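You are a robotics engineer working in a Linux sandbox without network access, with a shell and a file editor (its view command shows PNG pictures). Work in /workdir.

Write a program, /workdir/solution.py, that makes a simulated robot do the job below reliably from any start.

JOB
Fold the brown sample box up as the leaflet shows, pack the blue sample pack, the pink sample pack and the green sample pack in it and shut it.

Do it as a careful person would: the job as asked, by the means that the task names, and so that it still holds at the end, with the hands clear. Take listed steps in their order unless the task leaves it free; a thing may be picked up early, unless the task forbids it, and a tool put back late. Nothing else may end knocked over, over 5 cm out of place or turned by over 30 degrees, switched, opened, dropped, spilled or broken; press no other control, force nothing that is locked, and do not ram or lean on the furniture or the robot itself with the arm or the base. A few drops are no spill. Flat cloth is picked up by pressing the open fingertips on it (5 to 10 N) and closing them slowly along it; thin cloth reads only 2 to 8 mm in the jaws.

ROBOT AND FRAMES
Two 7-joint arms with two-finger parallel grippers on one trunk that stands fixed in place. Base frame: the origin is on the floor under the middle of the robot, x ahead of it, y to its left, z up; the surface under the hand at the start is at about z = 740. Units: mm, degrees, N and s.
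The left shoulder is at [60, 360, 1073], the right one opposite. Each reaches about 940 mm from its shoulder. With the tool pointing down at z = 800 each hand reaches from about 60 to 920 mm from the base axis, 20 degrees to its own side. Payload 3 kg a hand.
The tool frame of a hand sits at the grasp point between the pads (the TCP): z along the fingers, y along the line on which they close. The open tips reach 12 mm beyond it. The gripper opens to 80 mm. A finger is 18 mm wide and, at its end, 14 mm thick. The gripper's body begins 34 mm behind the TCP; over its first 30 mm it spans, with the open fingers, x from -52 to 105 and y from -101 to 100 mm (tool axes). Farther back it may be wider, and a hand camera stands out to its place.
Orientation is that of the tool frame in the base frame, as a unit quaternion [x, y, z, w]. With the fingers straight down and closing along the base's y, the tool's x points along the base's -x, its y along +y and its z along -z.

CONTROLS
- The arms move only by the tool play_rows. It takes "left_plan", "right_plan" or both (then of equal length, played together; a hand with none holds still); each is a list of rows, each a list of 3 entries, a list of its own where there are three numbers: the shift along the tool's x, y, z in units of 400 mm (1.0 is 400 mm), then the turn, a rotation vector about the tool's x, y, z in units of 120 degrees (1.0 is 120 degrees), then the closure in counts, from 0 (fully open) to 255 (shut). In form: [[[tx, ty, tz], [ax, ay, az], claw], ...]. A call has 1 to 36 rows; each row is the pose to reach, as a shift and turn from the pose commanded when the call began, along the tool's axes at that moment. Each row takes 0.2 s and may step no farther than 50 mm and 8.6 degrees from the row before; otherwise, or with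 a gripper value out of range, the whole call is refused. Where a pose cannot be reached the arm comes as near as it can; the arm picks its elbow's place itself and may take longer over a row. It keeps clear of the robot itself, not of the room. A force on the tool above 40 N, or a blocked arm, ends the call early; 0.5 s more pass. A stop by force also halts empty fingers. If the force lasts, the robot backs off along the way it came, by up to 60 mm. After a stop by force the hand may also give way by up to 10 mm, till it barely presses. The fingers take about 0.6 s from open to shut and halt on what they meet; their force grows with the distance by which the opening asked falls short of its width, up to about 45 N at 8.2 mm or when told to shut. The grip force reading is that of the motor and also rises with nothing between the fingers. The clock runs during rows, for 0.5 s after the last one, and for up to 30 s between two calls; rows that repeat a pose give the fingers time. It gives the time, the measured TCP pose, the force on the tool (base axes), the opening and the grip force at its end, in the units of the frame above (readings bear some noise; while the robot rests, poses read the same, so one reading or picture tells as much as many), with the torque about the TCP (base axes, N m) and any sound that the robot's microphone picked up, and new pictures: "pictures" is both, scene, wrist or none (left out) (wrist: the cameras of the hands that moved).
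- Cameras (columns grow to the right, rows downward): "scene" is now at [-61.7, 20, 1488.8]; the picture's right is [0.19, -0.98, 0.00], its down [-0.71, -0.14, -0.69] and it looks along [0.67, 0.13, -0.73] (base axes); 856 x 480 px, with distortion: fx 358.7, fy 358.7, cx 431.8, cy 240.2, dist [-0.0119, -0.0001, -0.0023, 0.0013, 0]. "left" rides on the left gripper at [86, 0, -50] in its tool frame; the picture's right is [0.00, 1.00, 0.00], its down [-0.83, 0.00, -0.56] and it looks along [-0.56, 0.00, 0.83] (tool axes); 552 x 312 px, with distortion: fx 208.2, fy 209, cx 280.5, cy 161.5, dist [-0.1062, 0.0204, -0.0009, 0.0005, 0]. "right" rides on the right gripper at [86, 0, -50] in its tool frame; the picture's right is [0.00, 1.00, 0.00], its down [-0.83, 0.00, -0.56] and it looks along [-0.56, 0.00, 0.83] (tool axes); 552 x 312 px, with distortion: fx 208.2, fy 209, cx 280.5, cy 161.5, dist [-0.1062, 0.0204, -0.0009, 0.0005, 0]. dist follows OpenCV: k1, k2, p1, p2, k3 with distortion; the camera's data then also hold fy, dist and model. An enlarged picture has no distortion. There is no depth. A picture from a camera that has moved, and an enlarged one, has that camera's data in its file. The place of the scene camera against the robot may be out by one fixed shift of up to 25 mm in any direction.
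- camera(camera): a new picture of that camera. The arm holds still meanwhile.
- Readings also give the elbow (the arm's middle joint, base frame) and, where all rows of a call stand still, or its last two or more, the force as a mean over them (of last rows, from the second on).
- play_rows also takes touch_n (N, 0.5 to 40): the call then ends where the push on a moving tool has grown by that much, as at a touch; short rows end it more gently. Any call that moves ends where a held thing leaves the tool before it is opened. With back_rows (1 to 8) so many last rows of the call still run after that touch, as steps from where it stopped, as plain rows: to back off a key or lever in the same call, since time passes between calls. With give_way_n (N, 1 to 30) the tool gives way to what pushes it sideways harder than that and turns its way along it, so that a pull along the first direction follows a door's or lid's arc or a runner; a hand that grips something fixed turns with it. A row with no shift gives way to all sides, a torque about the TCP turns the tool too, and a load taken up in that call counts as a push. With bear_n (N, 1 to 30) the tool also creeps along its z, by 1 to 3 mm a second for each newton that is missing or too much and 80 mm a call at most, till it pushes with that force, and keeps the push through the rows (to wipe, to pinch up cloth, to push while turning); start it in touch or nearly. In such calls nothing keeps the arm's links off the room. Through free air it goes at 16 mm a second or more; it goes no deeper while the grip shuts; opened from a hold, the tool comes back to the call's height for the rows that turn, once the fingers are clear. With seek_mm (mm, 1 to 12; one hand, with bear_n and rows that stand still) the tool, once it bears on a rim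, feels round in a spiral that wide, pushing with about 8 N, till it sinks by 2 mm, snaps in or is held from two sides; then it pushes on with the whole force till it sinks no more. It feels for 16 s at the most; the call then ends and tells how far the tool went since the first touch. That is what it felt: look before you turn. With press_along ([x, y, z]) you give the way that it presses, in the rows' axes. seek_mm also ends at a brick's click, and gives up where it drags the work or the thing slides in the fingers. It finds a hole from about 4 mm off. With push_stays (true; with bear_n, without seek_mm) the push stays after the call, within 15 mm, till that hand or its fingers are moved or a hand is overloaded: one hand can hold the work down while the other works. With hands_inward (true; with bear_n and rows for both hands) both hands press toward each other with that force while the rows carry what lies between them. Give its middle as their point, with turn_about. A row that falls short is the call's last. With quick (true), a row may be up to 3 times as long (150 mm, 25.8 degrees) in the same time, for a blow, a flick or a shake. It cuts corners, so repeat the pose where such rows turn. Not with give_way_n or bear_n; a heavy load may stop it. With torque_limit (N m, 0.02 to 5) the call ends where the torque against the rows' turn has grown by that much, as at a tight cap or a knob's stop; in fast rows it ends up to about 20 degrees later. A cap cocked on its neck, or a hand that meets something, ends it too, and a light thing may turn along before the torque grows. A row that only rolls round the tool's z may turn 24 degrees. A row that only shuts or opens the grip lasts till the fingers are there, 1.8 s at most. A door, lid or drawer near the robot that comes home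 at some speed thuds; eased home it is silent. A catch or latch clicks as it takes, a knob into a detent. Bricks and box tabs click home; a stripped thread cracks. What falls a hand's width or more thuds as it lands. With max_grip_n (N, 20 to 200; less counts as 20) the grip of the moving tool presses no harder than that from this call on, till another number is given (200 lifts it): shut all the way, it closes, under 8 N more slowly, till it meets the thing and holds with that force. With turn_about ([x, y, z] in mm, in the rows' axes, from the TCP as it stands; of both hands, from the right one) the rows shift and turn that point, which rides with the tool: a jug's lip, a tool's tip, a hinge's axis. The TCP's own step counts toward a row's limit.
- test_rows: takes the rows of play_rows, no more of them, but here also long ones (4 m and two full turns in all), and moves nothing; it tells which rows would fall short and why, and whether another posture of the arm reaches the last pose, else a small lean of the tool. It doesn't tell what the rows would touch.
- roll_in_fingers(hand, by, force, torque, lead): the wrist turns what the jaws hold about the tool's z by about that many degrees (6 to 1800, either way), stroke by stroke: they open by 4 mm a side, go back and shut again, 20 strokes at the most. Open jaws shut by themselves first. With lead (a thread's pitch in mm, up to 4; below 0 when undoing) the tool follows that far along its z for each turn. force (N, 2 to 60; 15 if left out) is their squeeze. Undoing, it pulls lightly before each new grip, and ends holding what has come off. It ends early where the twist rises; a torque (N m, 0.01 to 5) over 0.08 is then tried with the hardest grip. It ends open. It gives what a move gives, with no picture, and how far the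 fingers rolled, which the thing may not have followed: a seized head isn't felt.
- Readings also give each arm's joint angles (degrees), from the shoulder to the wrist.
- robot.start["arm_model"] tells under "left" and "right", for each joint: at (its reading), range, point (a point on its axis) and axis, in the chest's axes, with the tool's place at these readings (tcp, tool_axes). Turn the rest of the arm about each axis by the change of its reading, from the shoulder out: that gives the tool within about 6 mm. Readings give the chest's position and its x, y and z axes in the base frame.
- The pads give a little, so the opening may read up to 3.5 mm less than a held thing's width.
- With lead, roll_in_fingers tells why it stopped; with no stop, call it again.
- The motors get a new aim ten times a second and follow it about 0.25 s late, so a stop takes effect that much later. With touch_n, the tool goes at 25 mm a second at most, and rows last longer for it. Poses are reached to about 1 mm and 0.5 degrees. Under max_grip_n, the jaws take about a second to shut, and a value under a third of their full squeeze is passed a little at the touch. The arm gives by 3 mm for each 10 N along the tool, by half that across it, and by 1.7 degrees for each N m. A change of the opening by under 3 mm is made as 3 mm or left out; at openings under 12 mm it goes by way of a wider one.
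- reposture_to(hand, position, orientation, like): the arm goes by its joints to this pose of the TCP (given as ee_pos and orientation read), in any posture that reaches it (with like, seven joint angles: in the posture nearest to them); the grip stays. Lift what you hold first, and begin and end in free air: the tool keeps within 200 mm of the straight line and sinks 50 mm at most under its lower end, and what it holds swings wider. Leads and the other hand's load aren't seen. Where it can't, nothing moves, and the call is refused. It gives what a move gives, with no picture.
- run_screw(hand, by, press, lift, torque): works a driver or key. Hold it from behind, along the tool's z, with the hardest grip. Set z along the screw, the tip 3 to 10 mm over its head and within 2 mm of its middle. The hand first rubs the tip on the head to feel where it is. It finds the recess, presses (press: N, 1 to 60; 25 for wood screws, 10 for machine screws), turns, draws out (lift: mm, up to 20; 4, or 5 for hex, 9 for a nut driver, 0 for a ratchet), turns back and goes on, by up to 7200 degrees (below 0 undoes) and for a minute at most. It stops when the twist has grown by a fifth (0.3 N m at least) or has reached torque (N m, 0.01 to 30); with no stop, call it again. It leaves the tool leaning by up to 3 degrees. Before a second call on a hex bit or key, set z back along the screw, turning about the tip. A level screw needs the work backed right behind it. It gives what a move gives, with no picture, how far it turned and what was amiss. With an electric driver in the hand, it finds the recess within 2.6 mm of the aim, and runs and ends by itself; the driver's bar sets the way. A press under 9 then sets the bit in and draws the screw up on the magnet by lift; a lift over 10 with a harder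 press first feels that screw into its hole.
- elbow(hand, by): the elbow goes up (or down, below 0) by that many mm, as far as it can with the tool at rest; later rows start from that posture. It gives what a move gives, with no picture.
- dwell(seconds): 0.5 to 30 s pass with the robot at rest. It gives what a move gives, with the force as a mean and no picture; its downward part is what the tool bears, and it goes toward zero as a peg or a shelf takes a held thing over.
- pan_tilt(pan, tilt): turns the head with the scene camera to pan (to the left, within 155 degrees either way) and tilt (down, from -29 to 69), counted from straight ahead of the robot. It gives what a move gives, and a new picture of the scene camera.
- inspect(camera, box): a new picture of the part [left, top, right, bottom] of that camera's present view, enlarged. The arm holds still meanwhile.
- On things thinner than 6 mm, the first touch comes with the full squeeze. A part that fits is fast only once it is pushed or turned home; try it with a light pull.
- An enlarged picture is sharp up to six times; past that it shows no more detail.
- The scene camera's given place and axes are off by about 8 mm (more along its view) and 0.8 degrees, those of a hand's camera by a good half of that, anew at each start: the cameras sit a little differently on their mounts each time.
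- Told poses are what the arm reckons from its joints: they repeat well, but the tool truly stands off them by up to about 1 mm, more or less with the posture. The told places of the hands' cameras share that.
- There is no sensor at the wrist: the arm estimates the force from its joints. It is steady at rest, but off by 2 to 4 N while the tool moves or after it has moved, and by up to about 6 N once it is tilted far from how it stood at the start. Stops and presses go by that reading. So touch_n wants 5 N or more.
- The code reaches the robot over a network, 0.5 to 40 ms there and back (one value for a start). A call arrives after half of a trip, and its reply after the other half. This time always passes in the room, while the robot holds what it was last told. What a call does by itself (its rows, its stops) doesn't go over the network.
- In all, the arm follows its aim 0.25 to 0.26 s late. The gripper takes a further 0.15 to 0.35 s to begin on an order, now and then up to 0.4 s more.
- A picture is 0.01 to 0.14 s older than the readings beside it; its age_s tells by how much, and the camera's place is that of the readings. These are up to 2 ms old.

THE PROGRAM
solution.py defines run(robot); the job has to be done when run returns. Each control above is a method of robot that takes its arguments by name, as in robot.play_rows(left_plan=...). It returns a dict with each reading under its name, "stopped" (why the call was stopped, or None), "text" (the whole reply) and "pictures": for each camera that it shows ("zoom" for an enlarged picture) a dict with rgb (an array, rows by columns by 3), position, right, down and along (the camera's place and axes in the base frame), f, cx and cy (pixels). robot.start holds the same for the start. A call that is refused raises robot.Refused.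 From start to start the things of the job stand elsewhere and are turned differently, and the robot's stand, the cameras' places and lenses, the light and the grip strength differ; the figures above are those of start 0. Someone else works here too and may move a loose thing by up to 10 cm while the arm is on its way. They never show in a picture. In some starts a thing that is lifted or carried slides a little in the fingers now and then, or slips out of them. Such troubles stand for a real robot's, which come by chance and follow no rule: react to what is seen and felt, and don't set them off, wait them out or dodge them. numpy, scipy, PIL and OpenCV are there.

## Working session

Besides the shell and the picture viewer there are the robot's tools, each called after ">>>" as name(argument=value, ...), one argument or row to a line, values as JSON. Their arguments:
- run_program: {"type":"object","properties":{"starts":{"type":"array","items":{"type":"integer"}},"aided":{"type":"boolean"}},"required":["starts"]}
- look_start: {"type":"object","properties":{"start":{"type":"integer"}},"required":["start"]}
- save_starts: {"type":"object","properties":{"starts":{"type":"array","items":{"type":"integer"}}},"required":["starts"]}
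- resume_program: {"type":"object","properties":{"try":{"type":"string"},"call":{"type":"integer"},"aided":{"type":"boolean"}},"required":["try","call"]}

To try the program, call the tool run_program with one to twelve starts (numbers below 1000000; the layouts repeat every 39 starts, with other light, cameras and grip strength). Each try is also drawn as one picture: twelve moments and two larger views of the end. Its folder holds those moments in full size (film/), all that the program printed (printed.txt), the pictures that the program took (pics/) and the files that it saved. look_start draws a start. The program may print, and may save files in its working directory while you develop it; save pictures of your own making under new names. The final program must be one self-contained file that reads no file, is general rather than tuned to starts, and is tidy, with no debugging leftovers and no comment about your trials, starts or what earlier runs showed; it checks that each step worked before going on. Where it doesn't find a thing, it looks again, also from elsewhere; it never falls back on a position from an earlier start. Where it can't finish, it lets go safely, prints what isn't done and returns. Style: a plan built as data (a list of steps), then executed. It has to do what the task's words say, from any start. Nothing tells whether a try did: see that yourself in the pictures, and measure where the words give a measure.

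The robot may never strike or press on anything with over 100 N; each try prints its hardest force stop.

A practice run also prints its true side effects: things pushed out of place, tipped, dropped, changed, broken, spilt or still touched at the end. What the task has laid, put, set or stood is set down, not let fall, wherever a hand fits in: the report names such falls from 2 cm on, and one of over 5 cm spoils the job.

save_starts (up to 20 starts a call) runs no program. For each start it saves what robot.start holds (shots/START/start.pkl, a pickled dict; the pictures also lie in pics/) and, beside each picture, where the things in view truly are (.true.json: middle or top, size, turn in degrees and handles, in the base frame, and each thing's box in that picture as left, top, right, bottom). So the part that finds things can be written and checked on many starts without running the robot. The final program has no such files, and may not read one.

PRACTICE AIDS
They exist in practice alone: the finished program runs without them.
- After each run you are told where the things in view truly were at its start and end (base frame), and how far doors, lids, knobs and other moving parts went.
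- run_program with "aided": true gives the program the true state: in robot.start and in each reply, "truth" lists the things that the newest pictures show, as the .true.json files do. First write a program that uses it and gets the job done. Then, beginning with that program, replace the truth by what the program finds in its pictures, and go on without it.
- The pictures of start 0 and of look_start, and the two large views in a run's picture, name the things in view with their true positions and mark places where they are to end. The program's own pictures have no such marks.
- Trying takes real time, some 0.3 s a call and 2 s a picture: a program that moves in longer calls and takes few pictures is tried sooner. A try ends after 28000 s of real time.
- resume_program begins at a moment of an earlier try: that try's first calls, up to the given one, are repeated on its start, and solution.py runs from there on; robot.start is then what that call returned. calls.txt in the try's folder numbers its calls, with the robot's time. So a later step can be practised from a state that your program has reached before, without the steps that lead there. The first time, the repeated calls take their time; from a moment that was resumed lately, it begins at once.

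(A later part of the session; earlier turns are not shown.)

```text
truly, at the end (base frame, mm): brown sample box middle [581.0, -36.0, 741.0], turned 178.0 degrees; blue sample pack middle [631.0, -38.0, 752.0], turned -94.0 degrees; pink sample pack middle [591.0, -38.0, 752.0], turned 86.0 degrees; green sample pack middle [542.0, -32.0, 752.0], turned 88.0 degrees; brown sample box right back ear middle [514.0, -112.0, 766.0], turned to 89.4 degrees (shut 90.0, open 0.0); brown sample box back wall middle [578.0, -119.0, 766.0], turned to 87.9 degrees (shut 90.0, open 0.0)
truly, parts that move: brown sample box right side turns from 90 (shut) to 0 (open) degrees: 0 at the start, 0 to 136.4 on the way, 89.5 at the end; brown sample box right back ear turns from 90 (shut) to 0 (open) degrees: 0 at the start, -3.9 to 163.3 on the way, 89.4 at the end; brown sample box right front ear turns from 90 (shut) to 0 (open) degrees: -0 at the start, -3.9 to 137.9 on the way, 89.6 at the end; brown sample box back wall turns from 90 (shut) to 0 (open) degrees: -0 at the start, -1 to 90.5 on the way, 87.9 at the end; brown sample box front wall turns from 90 (shut) to 0 (open) degrees: -0 at the start, -0.1 to 90.8 on the way, 89.5 at the end; brown sample box right lid wing turns from 90 (shut) to 0 (open) degrees: 0 at the start, 0 to 156.9 on the way, 90.6 at the end; brown sample box wall top turns from 90 (shut) to 0 (open) degrees: -0 at the start, -0.4 to 86.9 on the way, 83.3 at the end; brown sample box inner wall turns from 90 (shut) to 0 (open) degrees: 0 at the start, -0.1 to 111.9 on the way, 95.9 at the end

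start 1021: the program ran to its end; ended at 745 s after 403 calls; force stops 0; side effects: none; picture: runs/104_start1021/film.png
truly, at the start (base frame, mm): brown sample box middle [591.0, -219.0, 741.0], turned -173.0 degrees; blue sample pack middle [627.0, 65.0, 749.0], turned -139.0 degrees; brown sample box inside top [592.0, -221.0, 743.0], turned -173.0 degrees; pink sample pack middle [574.0, 228.0, 749.0], turned -76.0 degrees; green sample pack middle [776.0, 153.0, 749.0], turned 135.0 degrees; brown sample box right back ear middle [491.0, -339.0, 741.0], turned to 0.0 degrees (shut 90.0, open 0.0); brown sample box back wall middle [605.0, -324.0, 741.0], turned to -0.0 degrees (shut 90.0, open 0.0); brown sample box right side middle [477.0, -234.0, 741.0], turned to 0.0 degrees (shut 90.0, open 0.0); brown sample box right lid wing middle [514.0, -441.0, 741.0], turned to 0.0 degrees (shut 90.0, open 0.0); brown sample box lid middle [618.0, -424.0, 741.0], turned to 0.0 degrees (shut 90.0, open 0.0); brown sample box left back ear middle [720.0, -309.0, 741.0], turned to 0.0 degrees (shut 90.0, open 0.0); brown sample box left lid wing middle [723.0, -413.0, 741.0], turned to 0.0 degrees (shut 90.0, open 0.0); brown sample box left side middle [706.0, -204.0, 741.0], turned to 0.0 degrees (shut 90.0, open 0.0); brown sample box lid flap middle [631.0, -519.0, 741.0], turned to 0.0 degrees (shut 90.0, open 0.0); brown sample box right front ear middle [463.0, -128.0, 741.0], turned to -0.0 degrees (shut 90.0, open 0.0); brown sample box front wall middle [578.0, -114.0, 741.0], turned to -0.0 degrees (shut 90.0, open 0.0)
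truly, at the end (base frame, mm): brown sample box middle [578.0, -41.0, 741.0], turned 180.0 degrees; blue sample pack middle [629.0, -41.0, 752.0], turned -91.0 degrees; pink sample pack middle [588.0, -43.0, 752.0], turned -91.0 degrees; green sample pack middle [538.0, -40.0, 752.0], turned 89.0 degrees; brown sample box back wall middle [577.0, -124.0, 766.0], turned to 87.6 degrees (shut 90.0, open 0.0); brown sample box left back ear middle [642.0, -120.0, 766.0], turned to 89.7 degrees (shut 90.0, open 0.0)
truly, parts that move: brown sample box right back ear turns from 90 (shut) to 0 (open) degrees: 0 at the start, -5.6 to 164.2 on the way, 89.6 at the end; brown sample box back wall turns from 90 (shut) to 0 (open) degrees: -0 at the start, -0.5 to 90.5 on the way, 87.6 at the end; brown sample box right side turns from 90 (shut) to 0 (open) degrees: 0 at the start, 0 to 137.2 on the way, 89.6 at the end; brown sample box right lid wing turns from 90 (shut) to 0 (open) degrees: 0 at the start, 0 to 157 on the way, 90.1 at the end; brown sample box lid turns from 90 (shut) to 0 (open) degrees: 0 at the start, -1 to 94.9 on the way, 94.9 at the end; brown sample box left back ear turns from 90 (shut) to 0 (open) degrees: 0 at the start, -6.8 to 168 on the way, 89.7 at the end; brown sample box left lid wing turns from 90 (shut) to 0 (open) degrees: 0 at the start, 0 to 158.2 on the way, 90.7 at the end; brown sample box left side turns from 90 (shut) to 0 (open) degrees: 0 at the start, 0 to 137.8 on the way, 89.6 at the end
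fold the near side up: the fingertip has missed the edge

start 1024: the program ran to its end; ended at 728 s after 372 calls; force stops 0; side effects: none; picture: runs/104_start1024/film.png
truly, at the start (base frame, mm): brown sample box middle [577.0, 4.0, 741.0], turned -179.0 degrees; blue sample pack middle [639.0, 332.0, 749.0], turned -175.0 degrees; brown sample box inside top [577.0, 2.0, 743.0], turned -179.0 degrees; pink sample pack middle [569.0, 249.0, 749.0], turned -6.0 degrees; green sample pack middle [843.0, 336.0, 749.0], turned 37.0 degrees; brown sample box left back ear middle [694.0, -100.0, 741.0], turned to 0.0 degrees (shut 90.0, open 0.0); brown sample box back wall middle [579.0, -102.0, 741.0], turned to -0.0 degrees (shut 90.0, open 0.0); brown sample box left lid wing middle [686.0, -204.0, 741.0], turned to 0.0 degrees (shut 90.0, open 0.0); brown sample box lid middle [580.0, -202.0, 741.0], turned to 0.0 degrees (shut 90.0, open 0.0); brown sample box left side middle [693.0, 6.0, 741.0], turned to 0.0 degrees (shut 90.0, open 0.0); leaflet middle [941.0, -34.0, 873.0], turned -92.0 degrees; brown sample box lid flap middle [582.0, -298.0, 741.0], turned to 0.0 degrees (shut 90.0, open 0.0); brown sample box right back ear middle [463.0, -103.0, 741.0], turned to 0.0 degrees (shut 90.0, open 0.0); brown sample box right lid wing middle [475.0, -207.0, 741.0], turned to 0.0 degrees (shut 90.0, open 0.0); brown sample box left front ear middle [691.0, 113.0, 741.0], turned to -0.0 degrees (shut 90.0, open 0.0); brown sample box right side middle [462.0, 2.0, 741.0], turned to 0.0 degrees (shut 90.0, open 0.0)
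truly, at the end (base frame, mm): brown sample box middle [582.0, -37.0, 741.0], turned 179.0 degrees; blue sample pack middle [633.0, -38.0, 752.0], turned -91.0 degrees; pink sample pack middle [592.0, -40.0, 752.0], turned 89.0 degrees; green sample pack middle [544.0, -35.0, 752.0], turned 88.0 degrees; brown sample box right back ear middle [516.0, -114.0, 766.0], turned to 89.6 degrees (shut 90.0, open 0.0); brown sample box back wall middle [581.0, -120.0, 766.0], turned to 87.6 degrees (shut 90.0, open 0.0)
truly, parts that move: brown sample box left back ear turns from 90 (shut) to 0 (open) degrees: 0 at the start, -5.6 to 166 on the way, 89.6 at the end; brown sample box back wall turns from 90 (shut) to 0 (open) degrees: -0 at the start, -0.5 to 90.5 on the way, 87.6 at the end; brown sample box left lid wing turns from 90 (shut) to 0 (open) degrees: 0 at the start, 0 to 159.8 on the way, 91.7 at the end; brown sample box lid turns from 90 (shut) to 0 (open) degrees: 0 at the start, -1 to 94.9 on the way, 94.9 at the end; brown sample box left side turns from 90 (shut) to 0 (open) degrees: 0 at the start, 0 to 137.2 on the way, 89.6 at the end; brown sample box lid flap turns from 90 (shut) to 0 (open) degrees: 0 at the start, 0 to 102.1 on the way, 84.8 at the end; brown sample box right back ear turns from 90 (shut) to 0 (open) degrees: 0 at the start, -8 to 163.1 on the way, 89.6 at the end; brown sample box right lid wing turns from 90 (shut) to 0 (open) degrees: 0 at the start, 0 to 157.8 on the way, 90.8 at the end

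start 1027: the program ran to its end; ended at 750 s after 388 calls; force stops 1, the hardest at 40 N; side effects: none; picture: runs/104_start1027/film.png
truly, at the start (base frame, mm): brown sample box middle [578.0, -84.0, 741.0], turned -157.0 degrees; blue sample pack middle [512.0, 269.0, 749.0], turned 145.0 degrees; brown sample box inside top [579.0, -86.0, 743.0], turned -157.0 degrees; pink sample pack middle [673.0, 154.0, 749.0], turned 31.0 degrees; green sample pack middle [683.0, 275.0, 749.0], turned -28.0 degrees; brown sample box back wall middle [621.0, -181.0, 741.0], turned to -0.0 degrees (shut 90.0, open 0.0); brown sample box right back ear middle [514.0, -227.0, 741.0], turned to 0.0 degrees (shut 90.0, open 0.0); brown sample box lid middle [661.0, -273.0, 741.0], turned to 0.0 degrees (shut 90.0, open 0.0); brown sample box right side middle [472.0, -130.0, 741.0], turned to 0.0 degrees (shut 90.0, open 0.0); brown sample box right lid wing middle [565.0, -318.0, 741.0], turned to 0.0 degrees (shut 90.0, open 0.0); brown sample box left back ear middle [726.0, -135.0, 741.0], turned to 0.0 degrees (shut 90.0, open 0.0); brown sample box left side middle [685.0, -38.0, 741.0], turned to 0.0 degrees (shut 90.0, open 0.0); brown sample box left lid wing middle [759.0, -234.0, 741.0], turned to 0.0 degrees (shut 90.0, open 0.0); brown sample box front wall middle [536.0, 13.0, 741.0], turned to -0.0 degrees (shut 90.0, open 0.0); brown sample box lid flap middle [699.0, -362.0, 741.0], turned to 0.0 degrees (shut 90.0, open 0.0); brown sample box right front ear middle [430.0, -32.0, 741.0], turned to -0.0 degrees (shut 90.0, open 0.0)
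truly, at the end (base frame, mm): brown sample box middle [539.0, -38.0, 741.0], turned 179.0 degrees; blue sample pack middle [587.0, -44.0, 752.0], turned 86.0 degrees; brown sample box inside top [539.0, -39.0, 743.0], turned 179.0 degrees; pink sample pack middle [547.0, -41.0, 752.0], turned 86.0 degrees; green sample pack middle [498.0, -38.0, 752.0], turned -92.0 degrees; brown sample box right back ear middle [473.0, -115.0, 766.0], turned to 89.6 degrees (shut 90.0, open 0.0); brown sample box back wall middle [538.0, -120.0, 766.0], turned to 87.5 degrees (shut 90.0, open 0.0); brown sample box left back ear middle [602.0, -117.0, 766.0], turned to 89.6 degrees (shut 90.0, open 0.0)
truly, parts that move: brown sample box back wall turns from 90 (shut) to 0 (open) degrees: -0 at the start, -0.9 to 90.5 on the way, 87.5 at the end; brown sample box right back ear turns from 90 (shut) to 0 (open) degrees: 0 at the start, -5.7 to 163.7 on the way, 89.6 at the end; brown sample box lid turns from 90 (shut) to 0 (open) degrees: 0 at the start, -1.1 to 94.4 on the way, 94.4 at the end; brown sample box right side turns from 90 (shut) to 0 (open) degrees: 0 at the start, 0 to 137.3 on the way, 89.5 at the end; brown sample box right lid wing turns from 90 (shut) to 0 (open) degrees: 0 at the start, 0 to 157 on the way, 90.4 at the end; brown sample box left back ear turns from 90 (shut) to 0 (open) degrees: 0 at the start, -7.9 to 164.6 on the way, 89.6 at the end; brown sample box left side turns from 90 (shut) to 0 (open) degrees: 0 at the start, 0 to 138.4 on the way, 89.5 at the end; brown sample box left lid wing turns from 90 (shut) to 0 (open) degrees: 0 at the start, 0 to 159 on the way, 91.6 at the end
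fold the near side up: stopped in row 2 (left hand): the force on the tool passed its limit at 40 N (the readings are from after the stop); the commanded pose is now the measured one

start 1030: the program ran to its end; ended at 683 s after 355 calls; force stops 0; side effects: none; picture: runs/104_start1030/film.png
truly, at the start (base frame, mm): brown sample box middle [552.0, -36.0, 741.0], turned -165.0 degrees; blue sample pack middle [769.0, 324.0, 749.0], turned 145.0 degrees; brown sample box inside top [552.0, -38.0, 743.0], turned -165.0 degrees; pink sample pack middle [573.0, 260.0, 749.0], turned -120.0 degrees; green sample pack middle [710.0, 202.0, 749.0], turned 154.0 degrees; brown sample box left lid wing middle [708.0, -212.0, 741.0], turned to 0.0 degrees (shut 90.0, open 0.0); brown sample box left back ear middle [691.0, -108.0, 741.0], turned to 0.0 degrees (shut 90.0, open 0.0); brown sample box inner wall middle [511.0, 118.0, 741.0], turned to 0.0 degrees (shut 90.0, open 0.0); brown sample box back wall middle [579.0, -139.0, 741.0], turned to -0.0 degrees (shut 90.0, open 0.0); brown sample box lid middle [605.0, -236.0, 741.0], turned to 0.0 degrees (shut 90.0, open 0.0); brown sample box wall top middle [518.0, 92.0, 741.0], turned to -0.0 degrees (shut 90.0, open 0.0); brown sample box left side middle [664.0, -7.0, 741.0], turned to 0.0 degrees (shut 90.0, open 0.0); brown sample box lid flap middle [630.0, -329.0, 741.0], turned to 0.0 degrees (shut 90.0, open 0.0); brown sample box front wall middle [525.0, 66.0, 741.0], turned to -0.0 degrees (shut 90.0, open 0.0); brown sample box left front ear middle [636.0, 97.0, 741.0], turned to -0.0 degrees (shut 90.0, open 0.0); brown sample box right lid wing middle [504.0, -266.0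, 741.0], turned to 0.0 degrees (shut 90.0, open 0.0)
truly, at the end (base frame, mm): brown sample box middle [578.0, -43.0, 741.0], turned 178.0 degrees; blue sample pack middle [627.0, -46.0, 752.0], turned 88.0 degrees; pink sample pack middle [586.0, -46.0, 752.0], turned -92.0 degrees; green sample pack middle [537.0, -44.0, 752.0], turned 88.0 degrees; brown sample box right back ear middle [511.0, -120.0, 766.0], turned to 89.4 degrees (shut 90.0, open 0.0); brown sample box back wall middle [576.0, -126.0, 766.0], turned to 87.6 degrees (shut 90.0, open 0.0); brown sample box left back ear middle [640.0, -124.0, 766.0], turned to 89.4 degrees (shut 90.0, open 0.0)
truly, parts that move: brown sample box left lid wing turns from 90 (shut) to 0 (open) degrees: 0 at the start, 0 to 157.9 on the way, 90.5 at the end; brown sample box left back ear turns from 90 (shut) to 0 (open) degrees: 0 at the start, -8.1 to 166.3 on the way, 89.4 at the end; brown sample box inner wall turns from 90 (shut) to 0 (open) degrees: 0 at the start, 0 to 110.1 on the way, 96.4 at the end; brown sample box back wall turns from 90 (shut) to 0 (open) degrees: -0 at the start, -0.7 to 90.5 on the way, 87.6 at the end; brown sample box lid turns from 90 (shut) to 0 (open) degrees: 0 at the start, -1 to 94.5 on the way, 94.5 at the end; brown sample box wall top turns from 90 (shut) to 0 (open) degrees: -0 at the start, -0.4 to 87.8 on the way, 84 at the end; brown sample box left side turns from 90 (shut) to 0 (open) degrees: 0 at the start, 0 to 138.4 on the way, 89.5 at the end; brown sample box lid flap turns from 90 (shut) to 0 (open) degrees: 0 at the start, 0 to 105.1 on the way, 83.8 at the end

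start 1034: the program ran to its end; ended at 841 s after 447 calls; force stops 0; side effects: none; picture: runs/104_start1034/film.png
truly, at the start (base frame, mm): brown sample box middle [722.0, -264.0, 741.0], turned 15.0 degrees; blue sample pack middle [628.0, 158.0, 749.0], turned -91.0 degrees; brown sample box inside top [722.0, -263.0, 743.0], turned 15.0 degrees; pink sample pack middle [749.0, 128.0, 749.0], turned -83.0 degrees; green sample pack middle [846.0, 184.0, 749.0], turned 140.0 degrees; brown sample box left side middle [610.0, -295.0, 741.0], turned to 0.0 degrees (shut 90.0, open 0.0); brown sample box left front ear middle [639.0, -398.0, 741.0], turned to -0.0 degrees (shut 90.0, open 0.0); brown sample box left back ear middle [583.0, -193.0, 741.0], turned to 0.0 degrees (shut 90.0, open 0.0); brown sample box front wall middle [750.0, -366.0, 741.0], turned to -0.0 degrees (shut 90.0, open 0.0); brown sample box wall top middle [757.0, -393.0, 741.0], turned to -0.0 degrees (shut 90.0, open 0.0); brown sample box lid flap middle [643.0, 27.0, 741.0], turned to 0.0 degrees (shut 90.0, open 0.0); brown sample box inner wall middle [764.0, -419.0, 741.0], turned to 0.0 degrees (shut 90.0, open 0.0); brown sample box back wall middle [694.0, -162.0, 741.0], turned to -0.0 degrees (shut 90.0, open 0.0); brown sample box left lid wing middle [565.0, -90.0, 741.0], turned to 0.0 degrees (shut 90.0, open 0.0); brown sample box right side middle [834.0, -234.0, 741.0], turned to 0.0 degrees (shut 90.0, open 0.0); brown sample box lid middle [668.0, -65.0, 741.0], turned to 0.0 degrees (shut 90.0, open 0.0)
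truly, at the end (base frame, mm): brown sample box middle [655.0, -38.0, 741.0], turned -180.0 degrees; blue sample pack middle [705.0, -44.0, 752.0], turned -89.0 degrees; brown sample box inside top [655.0, -40.0, 743.0], turned -180.0 degrees; pink sample pack middle [665.0, -43.0, 752.0], turned -89.0 degrees; green sample pack middle [614.0, -44.0, 752.0], turned 90.0 degrees
truly, parts that move: brown sample box left side turns from 90 (shut) to 0 (open) degrees: 0 at the start, 0 to 137.5 on the way, 89.6 at the end; brown sample box left front ear turns from 90 (shut) to 0 (open) degrees: -0 at the start, -6.1 to 137.3 on the way, 89.6 at the end; brown sample box left back ear turns from 90 (shut) to 0 (open) degrees: 0 at the start, -6.1 to 166.6 on the way, 89.6 at the end; brown sample box front wall turns from 90 (shut) to 0 (open) degrees: -0 at the start, -0.1 to 90.7 on the way, 89.4 at the end; brown sample box wall top turns from 90 (shut) to 0 (open) degrees: -0 at the start, -0.4 to 87.8 on the way, 82.4 at the end; brown sample box lid flap turns from 90 (shut) to 0 (open) degrees: 0 at the start, 0 to 104 on the way, 84.8 at the end; brown sample box inner wall turns from 90 (shut) to 0 (open) degrees: 0 at the start, 0 to 111.9 on the way, 96.6 at the end; brown sample box back wall turns from 90 (shut) to 0 (open) degrees: -0 at the start, -1.1 to 90.5 on the way, 87.5 at the end
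pack the green pack: the green pack is not in the fingers

start 1039: the program ran to its end; ended at 688 s after 375 calls; force stops 0; side effects: none; picture: runs/104_start1039/film.png
truly, at the start (base frame, mm): brown sample box middle [572.0, -233.0, 741.0], turned 179.0 degrees; blue sample pack middle [505.0, 115.0, 749.0], turned 118.0 degrees; brown sample box inside top [572.0, -234.0, 743.0], turned 179.0 degrees; pink sample pack middle [792.0, 19.0, 749.0], turned -101.0 degrees; green sample pack middle [674.0, 67.0, 749.0], turned -56.0 degrees; brown sample box right side middle [456.0, -230.0, 741.0], turned to 0.0 degrees (shut 90.0, open 0.0); brown sample box right back ear middle [454.0, -336.0, 741.0], turned to 0.0 degrees (shut 90.0, open 0.0); brown sample box back wall middle [570.0, -339.0, 741.0], turned to -0.0 degrees (shut 90.0, open 0.0); brown sample box right front ear middle [458.0, -123.0, 741.0], turned to -0.0 degrees (shut 90.0, open 0.0); brown sample box front wall middle [574.0, -127.0, 741.0], turned to -0.0 degrees (shut 90.0, open 0.0); brown sample box right lid wing middle [462.0, -440.0, 741.0], turned to 0.0 degrees (shut 90.0, open 0.0); brown sample box lid middle [567.0, -439.0, 741.0], turned to 0.0 degrees (shut 90.0, open 0.0); brown sample box wall top middle [574.0, -100.0, 741.0], turned to -0.0 degrees (shut 90.0, open 0.0); brown sample box left side middle [687.0, -235.0, 741.0], turned to 0.0 degrees (shut 90.0, open 0.0); brown sample box left back ear middle [685.0, -340.0, 741.0], turned to 0.0 degrees (shut 90.0, open 0.0); brown sample box inner wall middle [575.0, -73.0, 741.0], turned to 0.0 degrees (shut 90.0, open 0.0)
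truly, at the end (base frame, mm): brown sample box middle [576.0, -48.0, 741.0], turned 179.0 degrees; blue sample pack middle [613.0, -51.0, 752.0], turned 89.0 degrees; brown sample box inside top [576.0, -50.0, 743.0], turned 179.0 degrees; pink sample pack middle [792.0, 19.0, 749.0], turned -101.0 degrees; green sample pack middle [764.0, 144.0, 749.0], turned -90.0 degrees; brown sample box lid flap middle [573.0, -303.0, 866.0], turned to 53.2 degrees (shut 90.0, open 0.0); brown sample box right lid wing middle [487.0, -228.0, 824.0], turned to 90.0 degrees (shut 90.0, open 0.0); brown sample box lid middle [574.0, -236.0, 807.0], turned to -1.1 degrees (shut 90.0, open 0.0); brown sample box left lid wing middle [660.0, -230.0, 824.0], turned to 92.0 degrees (shut 90.0, open 0.0); brown sample box back wall middle [575.0, -150.0, 754.0], turned to 32.4 degrees (shut 90.0, open 0.0); brown sample box right back ear middle [510.0, -126.0, 766.0], turned to 88.3 degrees (shut 90.0, open 0.0); brown sample box left back ear middle [640.0, -129.0, 766.0], turned to 85.7 degrees (shut 90.0, open 0.0)
truly, parts that move: brown sample box right side turns from 90 (shut) to 0 (open) degrees: 0 at the start, 0 to 137.1 on the way, 89.1 at the end; brown sample box right back ear turns from 90 (shut) to 0 (open) degrees: 0 at the start, -5.4 to 168.5 on the way, 88.3 at the end; brown sample box back wall turns from 90 (shut) to 0 (open) degrees: -0 at the start, -1.2 to 36.1 on the way, 32.4 at the end; brown sample box right front ear turns from 90 (shut) to 0 (open) degrees: -0 at the start, -5.4 to 137.5 on the way, 89.6 at the end; brown sample box front wall turns from 90 (shut) to 0 (open) degrees: -0 at the start, -1.8 to 90.8 on the way, 89.4 at the end; brown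 sample box right lid wing turns from 90 (shut) to 0 (open) degrees: 0 at the start, -0.1 to 155.9 on the way, 90 at the end; brown sample box lid turns from 90 (shut) to 0 (open) degrees: 0 at the start, -1.1 to 11.2 on the way, -1.1 at the end; brown sample box wall top turns from 90 (shut) to 0 (open) degrees: -0 at the start, -0.3 to 87.6 on the way, 82.1 at the end
fold the near wing up: the fingertip has slipped off the edge
pack the pink pack: the pink pack is hemmed in
pack the pink pack: the pink pack is hemmed in
pack the pink pack: the pink pack is hemmed in
pack the pink pack: the pink pack is hemmed in
pack the pink pack: the pink pack is hemmed in
pack the pink pack: the pink pack is hemmed in
pack the pink pack: the pink pack is hemmed in
pack the pink pack: the pink pack is hemmed in
Not done: pack the pink pack; make room for the green pack; pack the green pack; leave room for the wings; shut the lid

start 1041: the program ran to its end; ended at 789 s after 415 calls; force stops 0; side effects: none; picture: runs/104_start1041/film.png
truly, at the start (base frame, mm): brown sample box middle [638.0, -328.0, 741.0], turned 161.0 degrees; blue sample pack middle [656.0, 39.0, 749.0], turned -91.0 degrees; brown sample box inside top [637.0, -330.0, 743.0], turned 161.0 degrees; pink sample pack middle [698.0, -74.0, 749.0], turned -2.0 degrees; green sample pack middle [474.0, -155.0, 749.0], turned -8.0 degrees; brown sample box back wall middle [603.0, -428.0, 741.0], turned to -0.0 degrees (shut 90.0, open 0.0); brown sample box right back ear middle [494.0, -390.0, 741.0], turned to 0.0 degrees (shut 90.0, open 0.0); brown sample box lid middle [571.0, -523.0, 741.0], turned to 0.0 degrees (shut 90.0, open 0.0); brown sample box right lid wing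 middle [470.0, -492.0, 741.0], turned to 0.0 degrees (shut 90.0, open 0.0); brown sample box right side middle [528.0, -291.0, 741.0], turned to 0.0 degrees (shut 90.0, open 0.0); brown sample box left back ear middle [713.0, -465.0, 741.0], turned to 0.0 degrees (shut 90.0, open 0.0); brown sample box right front ear middle [564.0, -189.0, 741.0], turned to -0.0 degrees (shut 90.0, open 0.0); brown sample box left lid wing middle [670.0, -560.0, 741.0], turned to 0.0 degrees (shut 90.0, open 0.0); brown sample box lid flap middle [540.0, -614.0, 741.0], turned to 0.0 degrees (shut 90.0, open 0.0); brown sample box left side middle [747.0, -366.0, 741.0], turned to 0.0 degrees (shut 90.0, open 0.0); brown sample box inner wall middle [690.0, -177.0, 741.0], turned to 0.0 degrees (shut 90.0, open 0.0)
truly, at the end (base frame, mm): brown sample box middle [572.0, -46.0, 741.0], turned 178.0 degrees; blue sample pack middle [622.0, -52.0, 752.0], turned -92.0 degrees; brown sample box inside top [572.0, -47.0, 743.0], turned 178.0 degrees; pink sample pack middle [581.0, -52.0, 752.0], turned 88.0 degrees; green sample pack middle [533.0, -48.0, 752.0], turned 87.0 degrees; brown sample box right back ear middle [505.0, -122.0, 766.0], turned to 89.5 degrees (shut 90.0, open 0.0); brown sample box back wall middle [570.0, -128.0, 766.0], turned to 87.5 degrees (shut 90.0, open 0.0); brown sample box left back ear middle [634.0, -126.0, 766.0], turned to 89.5 degrees (shut 90.0, open 0.0)
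truly, parts that move: brown sample box back wall turns from 90 (shut) to 0 (open) degrees: -0 at the start, -0.9 to 90.5 on the way, 87.5 at the end; brown sample box right back ear turns from 90 (shut) to 0 (open) degrees: 0 at the start, -4.6 to 165.3 on the way, 89.5 at the end; brown sample box lid turns from 90 (shut) to 0 (open) degrees: 0 at the start, -1.1 to 94.9 on the way, 94.9 at the end; brown sample box right lid wing turns from 90 (shut) to 0 (open) degrees: 0 at the start, -0.1 to 156 on the way, 89.9 at the end; brown sample box right side turns from 90 (shut) to 0 (open) degrees: 0 at the start, 0 to 136.7 on the way, 89.6 at the end; brown sample box left back ear turns from 90 (shut) to 0 (open) degrees: 0 at the start, -6.5 to 164.3 on the way, 89.5 at the end; brown sample box right front ear turns from 90 (shut) to 0 (open) degrees: -0 at the start, -4.6 to 137.2 on the way, 89.6 at the end; brown sample box left lid wing turns from 90 (shut) to 0 (open) degrees: 0 at the start, 0 to 158.3 on the way, 91.2 at the end

start 1044: the program ran to its end; ended at 730 s after 373 calls; force stops 0; side effects: none; picture: runs/104_start1044/film.png
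truly, at the start (base frame, mm): brown sample box middle [572.0, -144.0, 741.0], turned 167.0 degrees; blue sample pack middle [436.0, 266.0, 749.0], turned 95.0 degrees; brown sample box inside top [572.0, -146.0, 743.0], turned 167.0 degrees; pink sample pack middle [534.0, 168.0, 749.0], turned -6.0 degrees; green sample pack middle [673.0, 185.0, 749.0], turned -92.0 degrees; brown sample box left back ear middle [662.0, -272.0, 741.0], turned to 0.0 degrees (shut 90.0, open 0.0); brown sample box back wall middle [549.0, -247.0, 741.0], turned to -0.0 degrees (shut 90.0, open 0.0); brown sample box left side middle [685.0, -170.0, 741.0], turned to 0.0 degrees (shut 90.0, open 0.0); brown sample box left lid wing middle [629.0, -372.0, 741.0], turned to 0.0 degrees (shut 90.0, open 0.0); brown sample box lid middle [527.0, -345.0, 741.0], turned to 0.0 degrees (shut 90.0, open 0.0); brown sample box right back ear middle [437.0, -221.0, 741.0], turned to 0.0 degrees (shut 90.0, open 0.0); brown sample box left front ear middle [709.0, -65.0, 741.0], turned to -0.0 degrees (shut 90.0, open 0.0); brown sample box lid flap middle [506.0, -439.0, 741.0], turned to 0.0 degrees (shut 90.0, open 0.0); brown sample box right lid wing middle [423.0, -325.0, 741.0], turned to 0.0 degrees (shut 90.0, open 0.0); brown sample box front wall middle [596.0, -41.0, 741.0], turned to -0.0 degrees (shut 90.0, open 0.0); brown sample box right side middle [460.0, -119.0, 741.0], turned to 0.0 degrees (shut 90.0, open 0.0)
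truly, at the end (base frame, mm): brown sample box middle [534.0, -42.0, 741.0], turned 179.0 degrees; blue sample pack middle [584.0, -47.0, 752.0], turned 88.0 degrees; pink sample pack middle [543.0, -47.0, 752.0], turned 88.0 degrees; green sample pack middle [495.0, -43.0, 752.0], turned -92.0 degrees; brown sample box back wall middle [532.0, -124.0, 766.0], turned to 87.7 degrees (shut 90.0, open 0.0); brown sample box right back ear middle [468.0, -119.0, 766.0], turned to 89.4 degrees (shut 90.0, open 0.0); brown sample box left back ear middle [597.0, -122.0, 766.0], turned to 89.4 degrees (shut 90.0, open 0.0)
truly, parts that move: brown sample box left back ear turns from 90 (shut) to 0 (open) degrees: 0 at the start, -8.3 to 167.7 on the way, 89.4 at the end; brown sample box back wall turns from 90 (shut) to 0 (open) degrees: -0 at the start, -0.4 to 90.5 on the way, 87.7 at the end; brown sample box left side turns from 90 (shut) to 0 (open) degrees: 0 at the start, 0 to 138.5 on the way, 89.6 at the end; brown sample box left lid wing turns from 90 (shut) to 0 (open) degrees: 0 at the start, 0 to 158.6 on the way, 91.4 at the end; brown sample box lid turns from 90 (shut) to 0 (open) degrees: 0 at the start, -1.1 to 94.7 on the way, 94.7 at the end; brown sample box right back ear turns from 90 (shut) to 0 (open) degrees: 0 at the start, -3.7 to 161.3 on the way, 89.4 at the end; brown sample box left front ear turns from 90 (shut) to 0 (open) degrees: -0 at the start, -8.3 to 137.5 on the way, 89.6 at the end; brown sample box lid flap turns from 90 (shut) to 0 (open) degrees: 0 at the start, 0 to 104.3 on the way, 85 at the end
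```

```bash
cd /workdir && cp -r src src_v7 2>/dev/null; ls; wc -l src/*.py; ls runs 2>/dev/null | tail -3; cat mk fin
```

```text
L
P
S
__pycache__
arm.py
dev
dump.py
feas.py
fin
geo.py
m.png
mk
mont.py
mr
mx
pics
prof.py
rect.py
runs
shots
solution.py
src
src_v1
src_v2
src_v3
src_v4
src_v5
src_v6
src_v7
start0
stats.py
t_a.py
  307 src/a_base.py
  544 src/b_eyes.py
   55 src/b_truth.py
  856 src/c_job.py
  124 src/z_debug.py
 1886 total
104_start1039
104_start1041
104_start1044
#!/bin/bash
# usage: ./mk eyesfile 'python settings'
cd /workdir; cat src/a_base.py src/$1.py src/c_job.py src/z_debug.py > solution.py
echo "SAVE=True; VERBOSE=(); FROM=[None]; UNTIL=None; SEED={}; RESUME=None" >> solution.py; echo "$2" >> solution.py; python3 -m py_compile solution.py
#!/bin/bash
# clean build
cd /workdir; d=${1:-src}; cat $d/a_base.py $d/b_eyes.py $d/c_job.py > solution.py; python3 -m py_compile solution.py && wc -l solution.py
```

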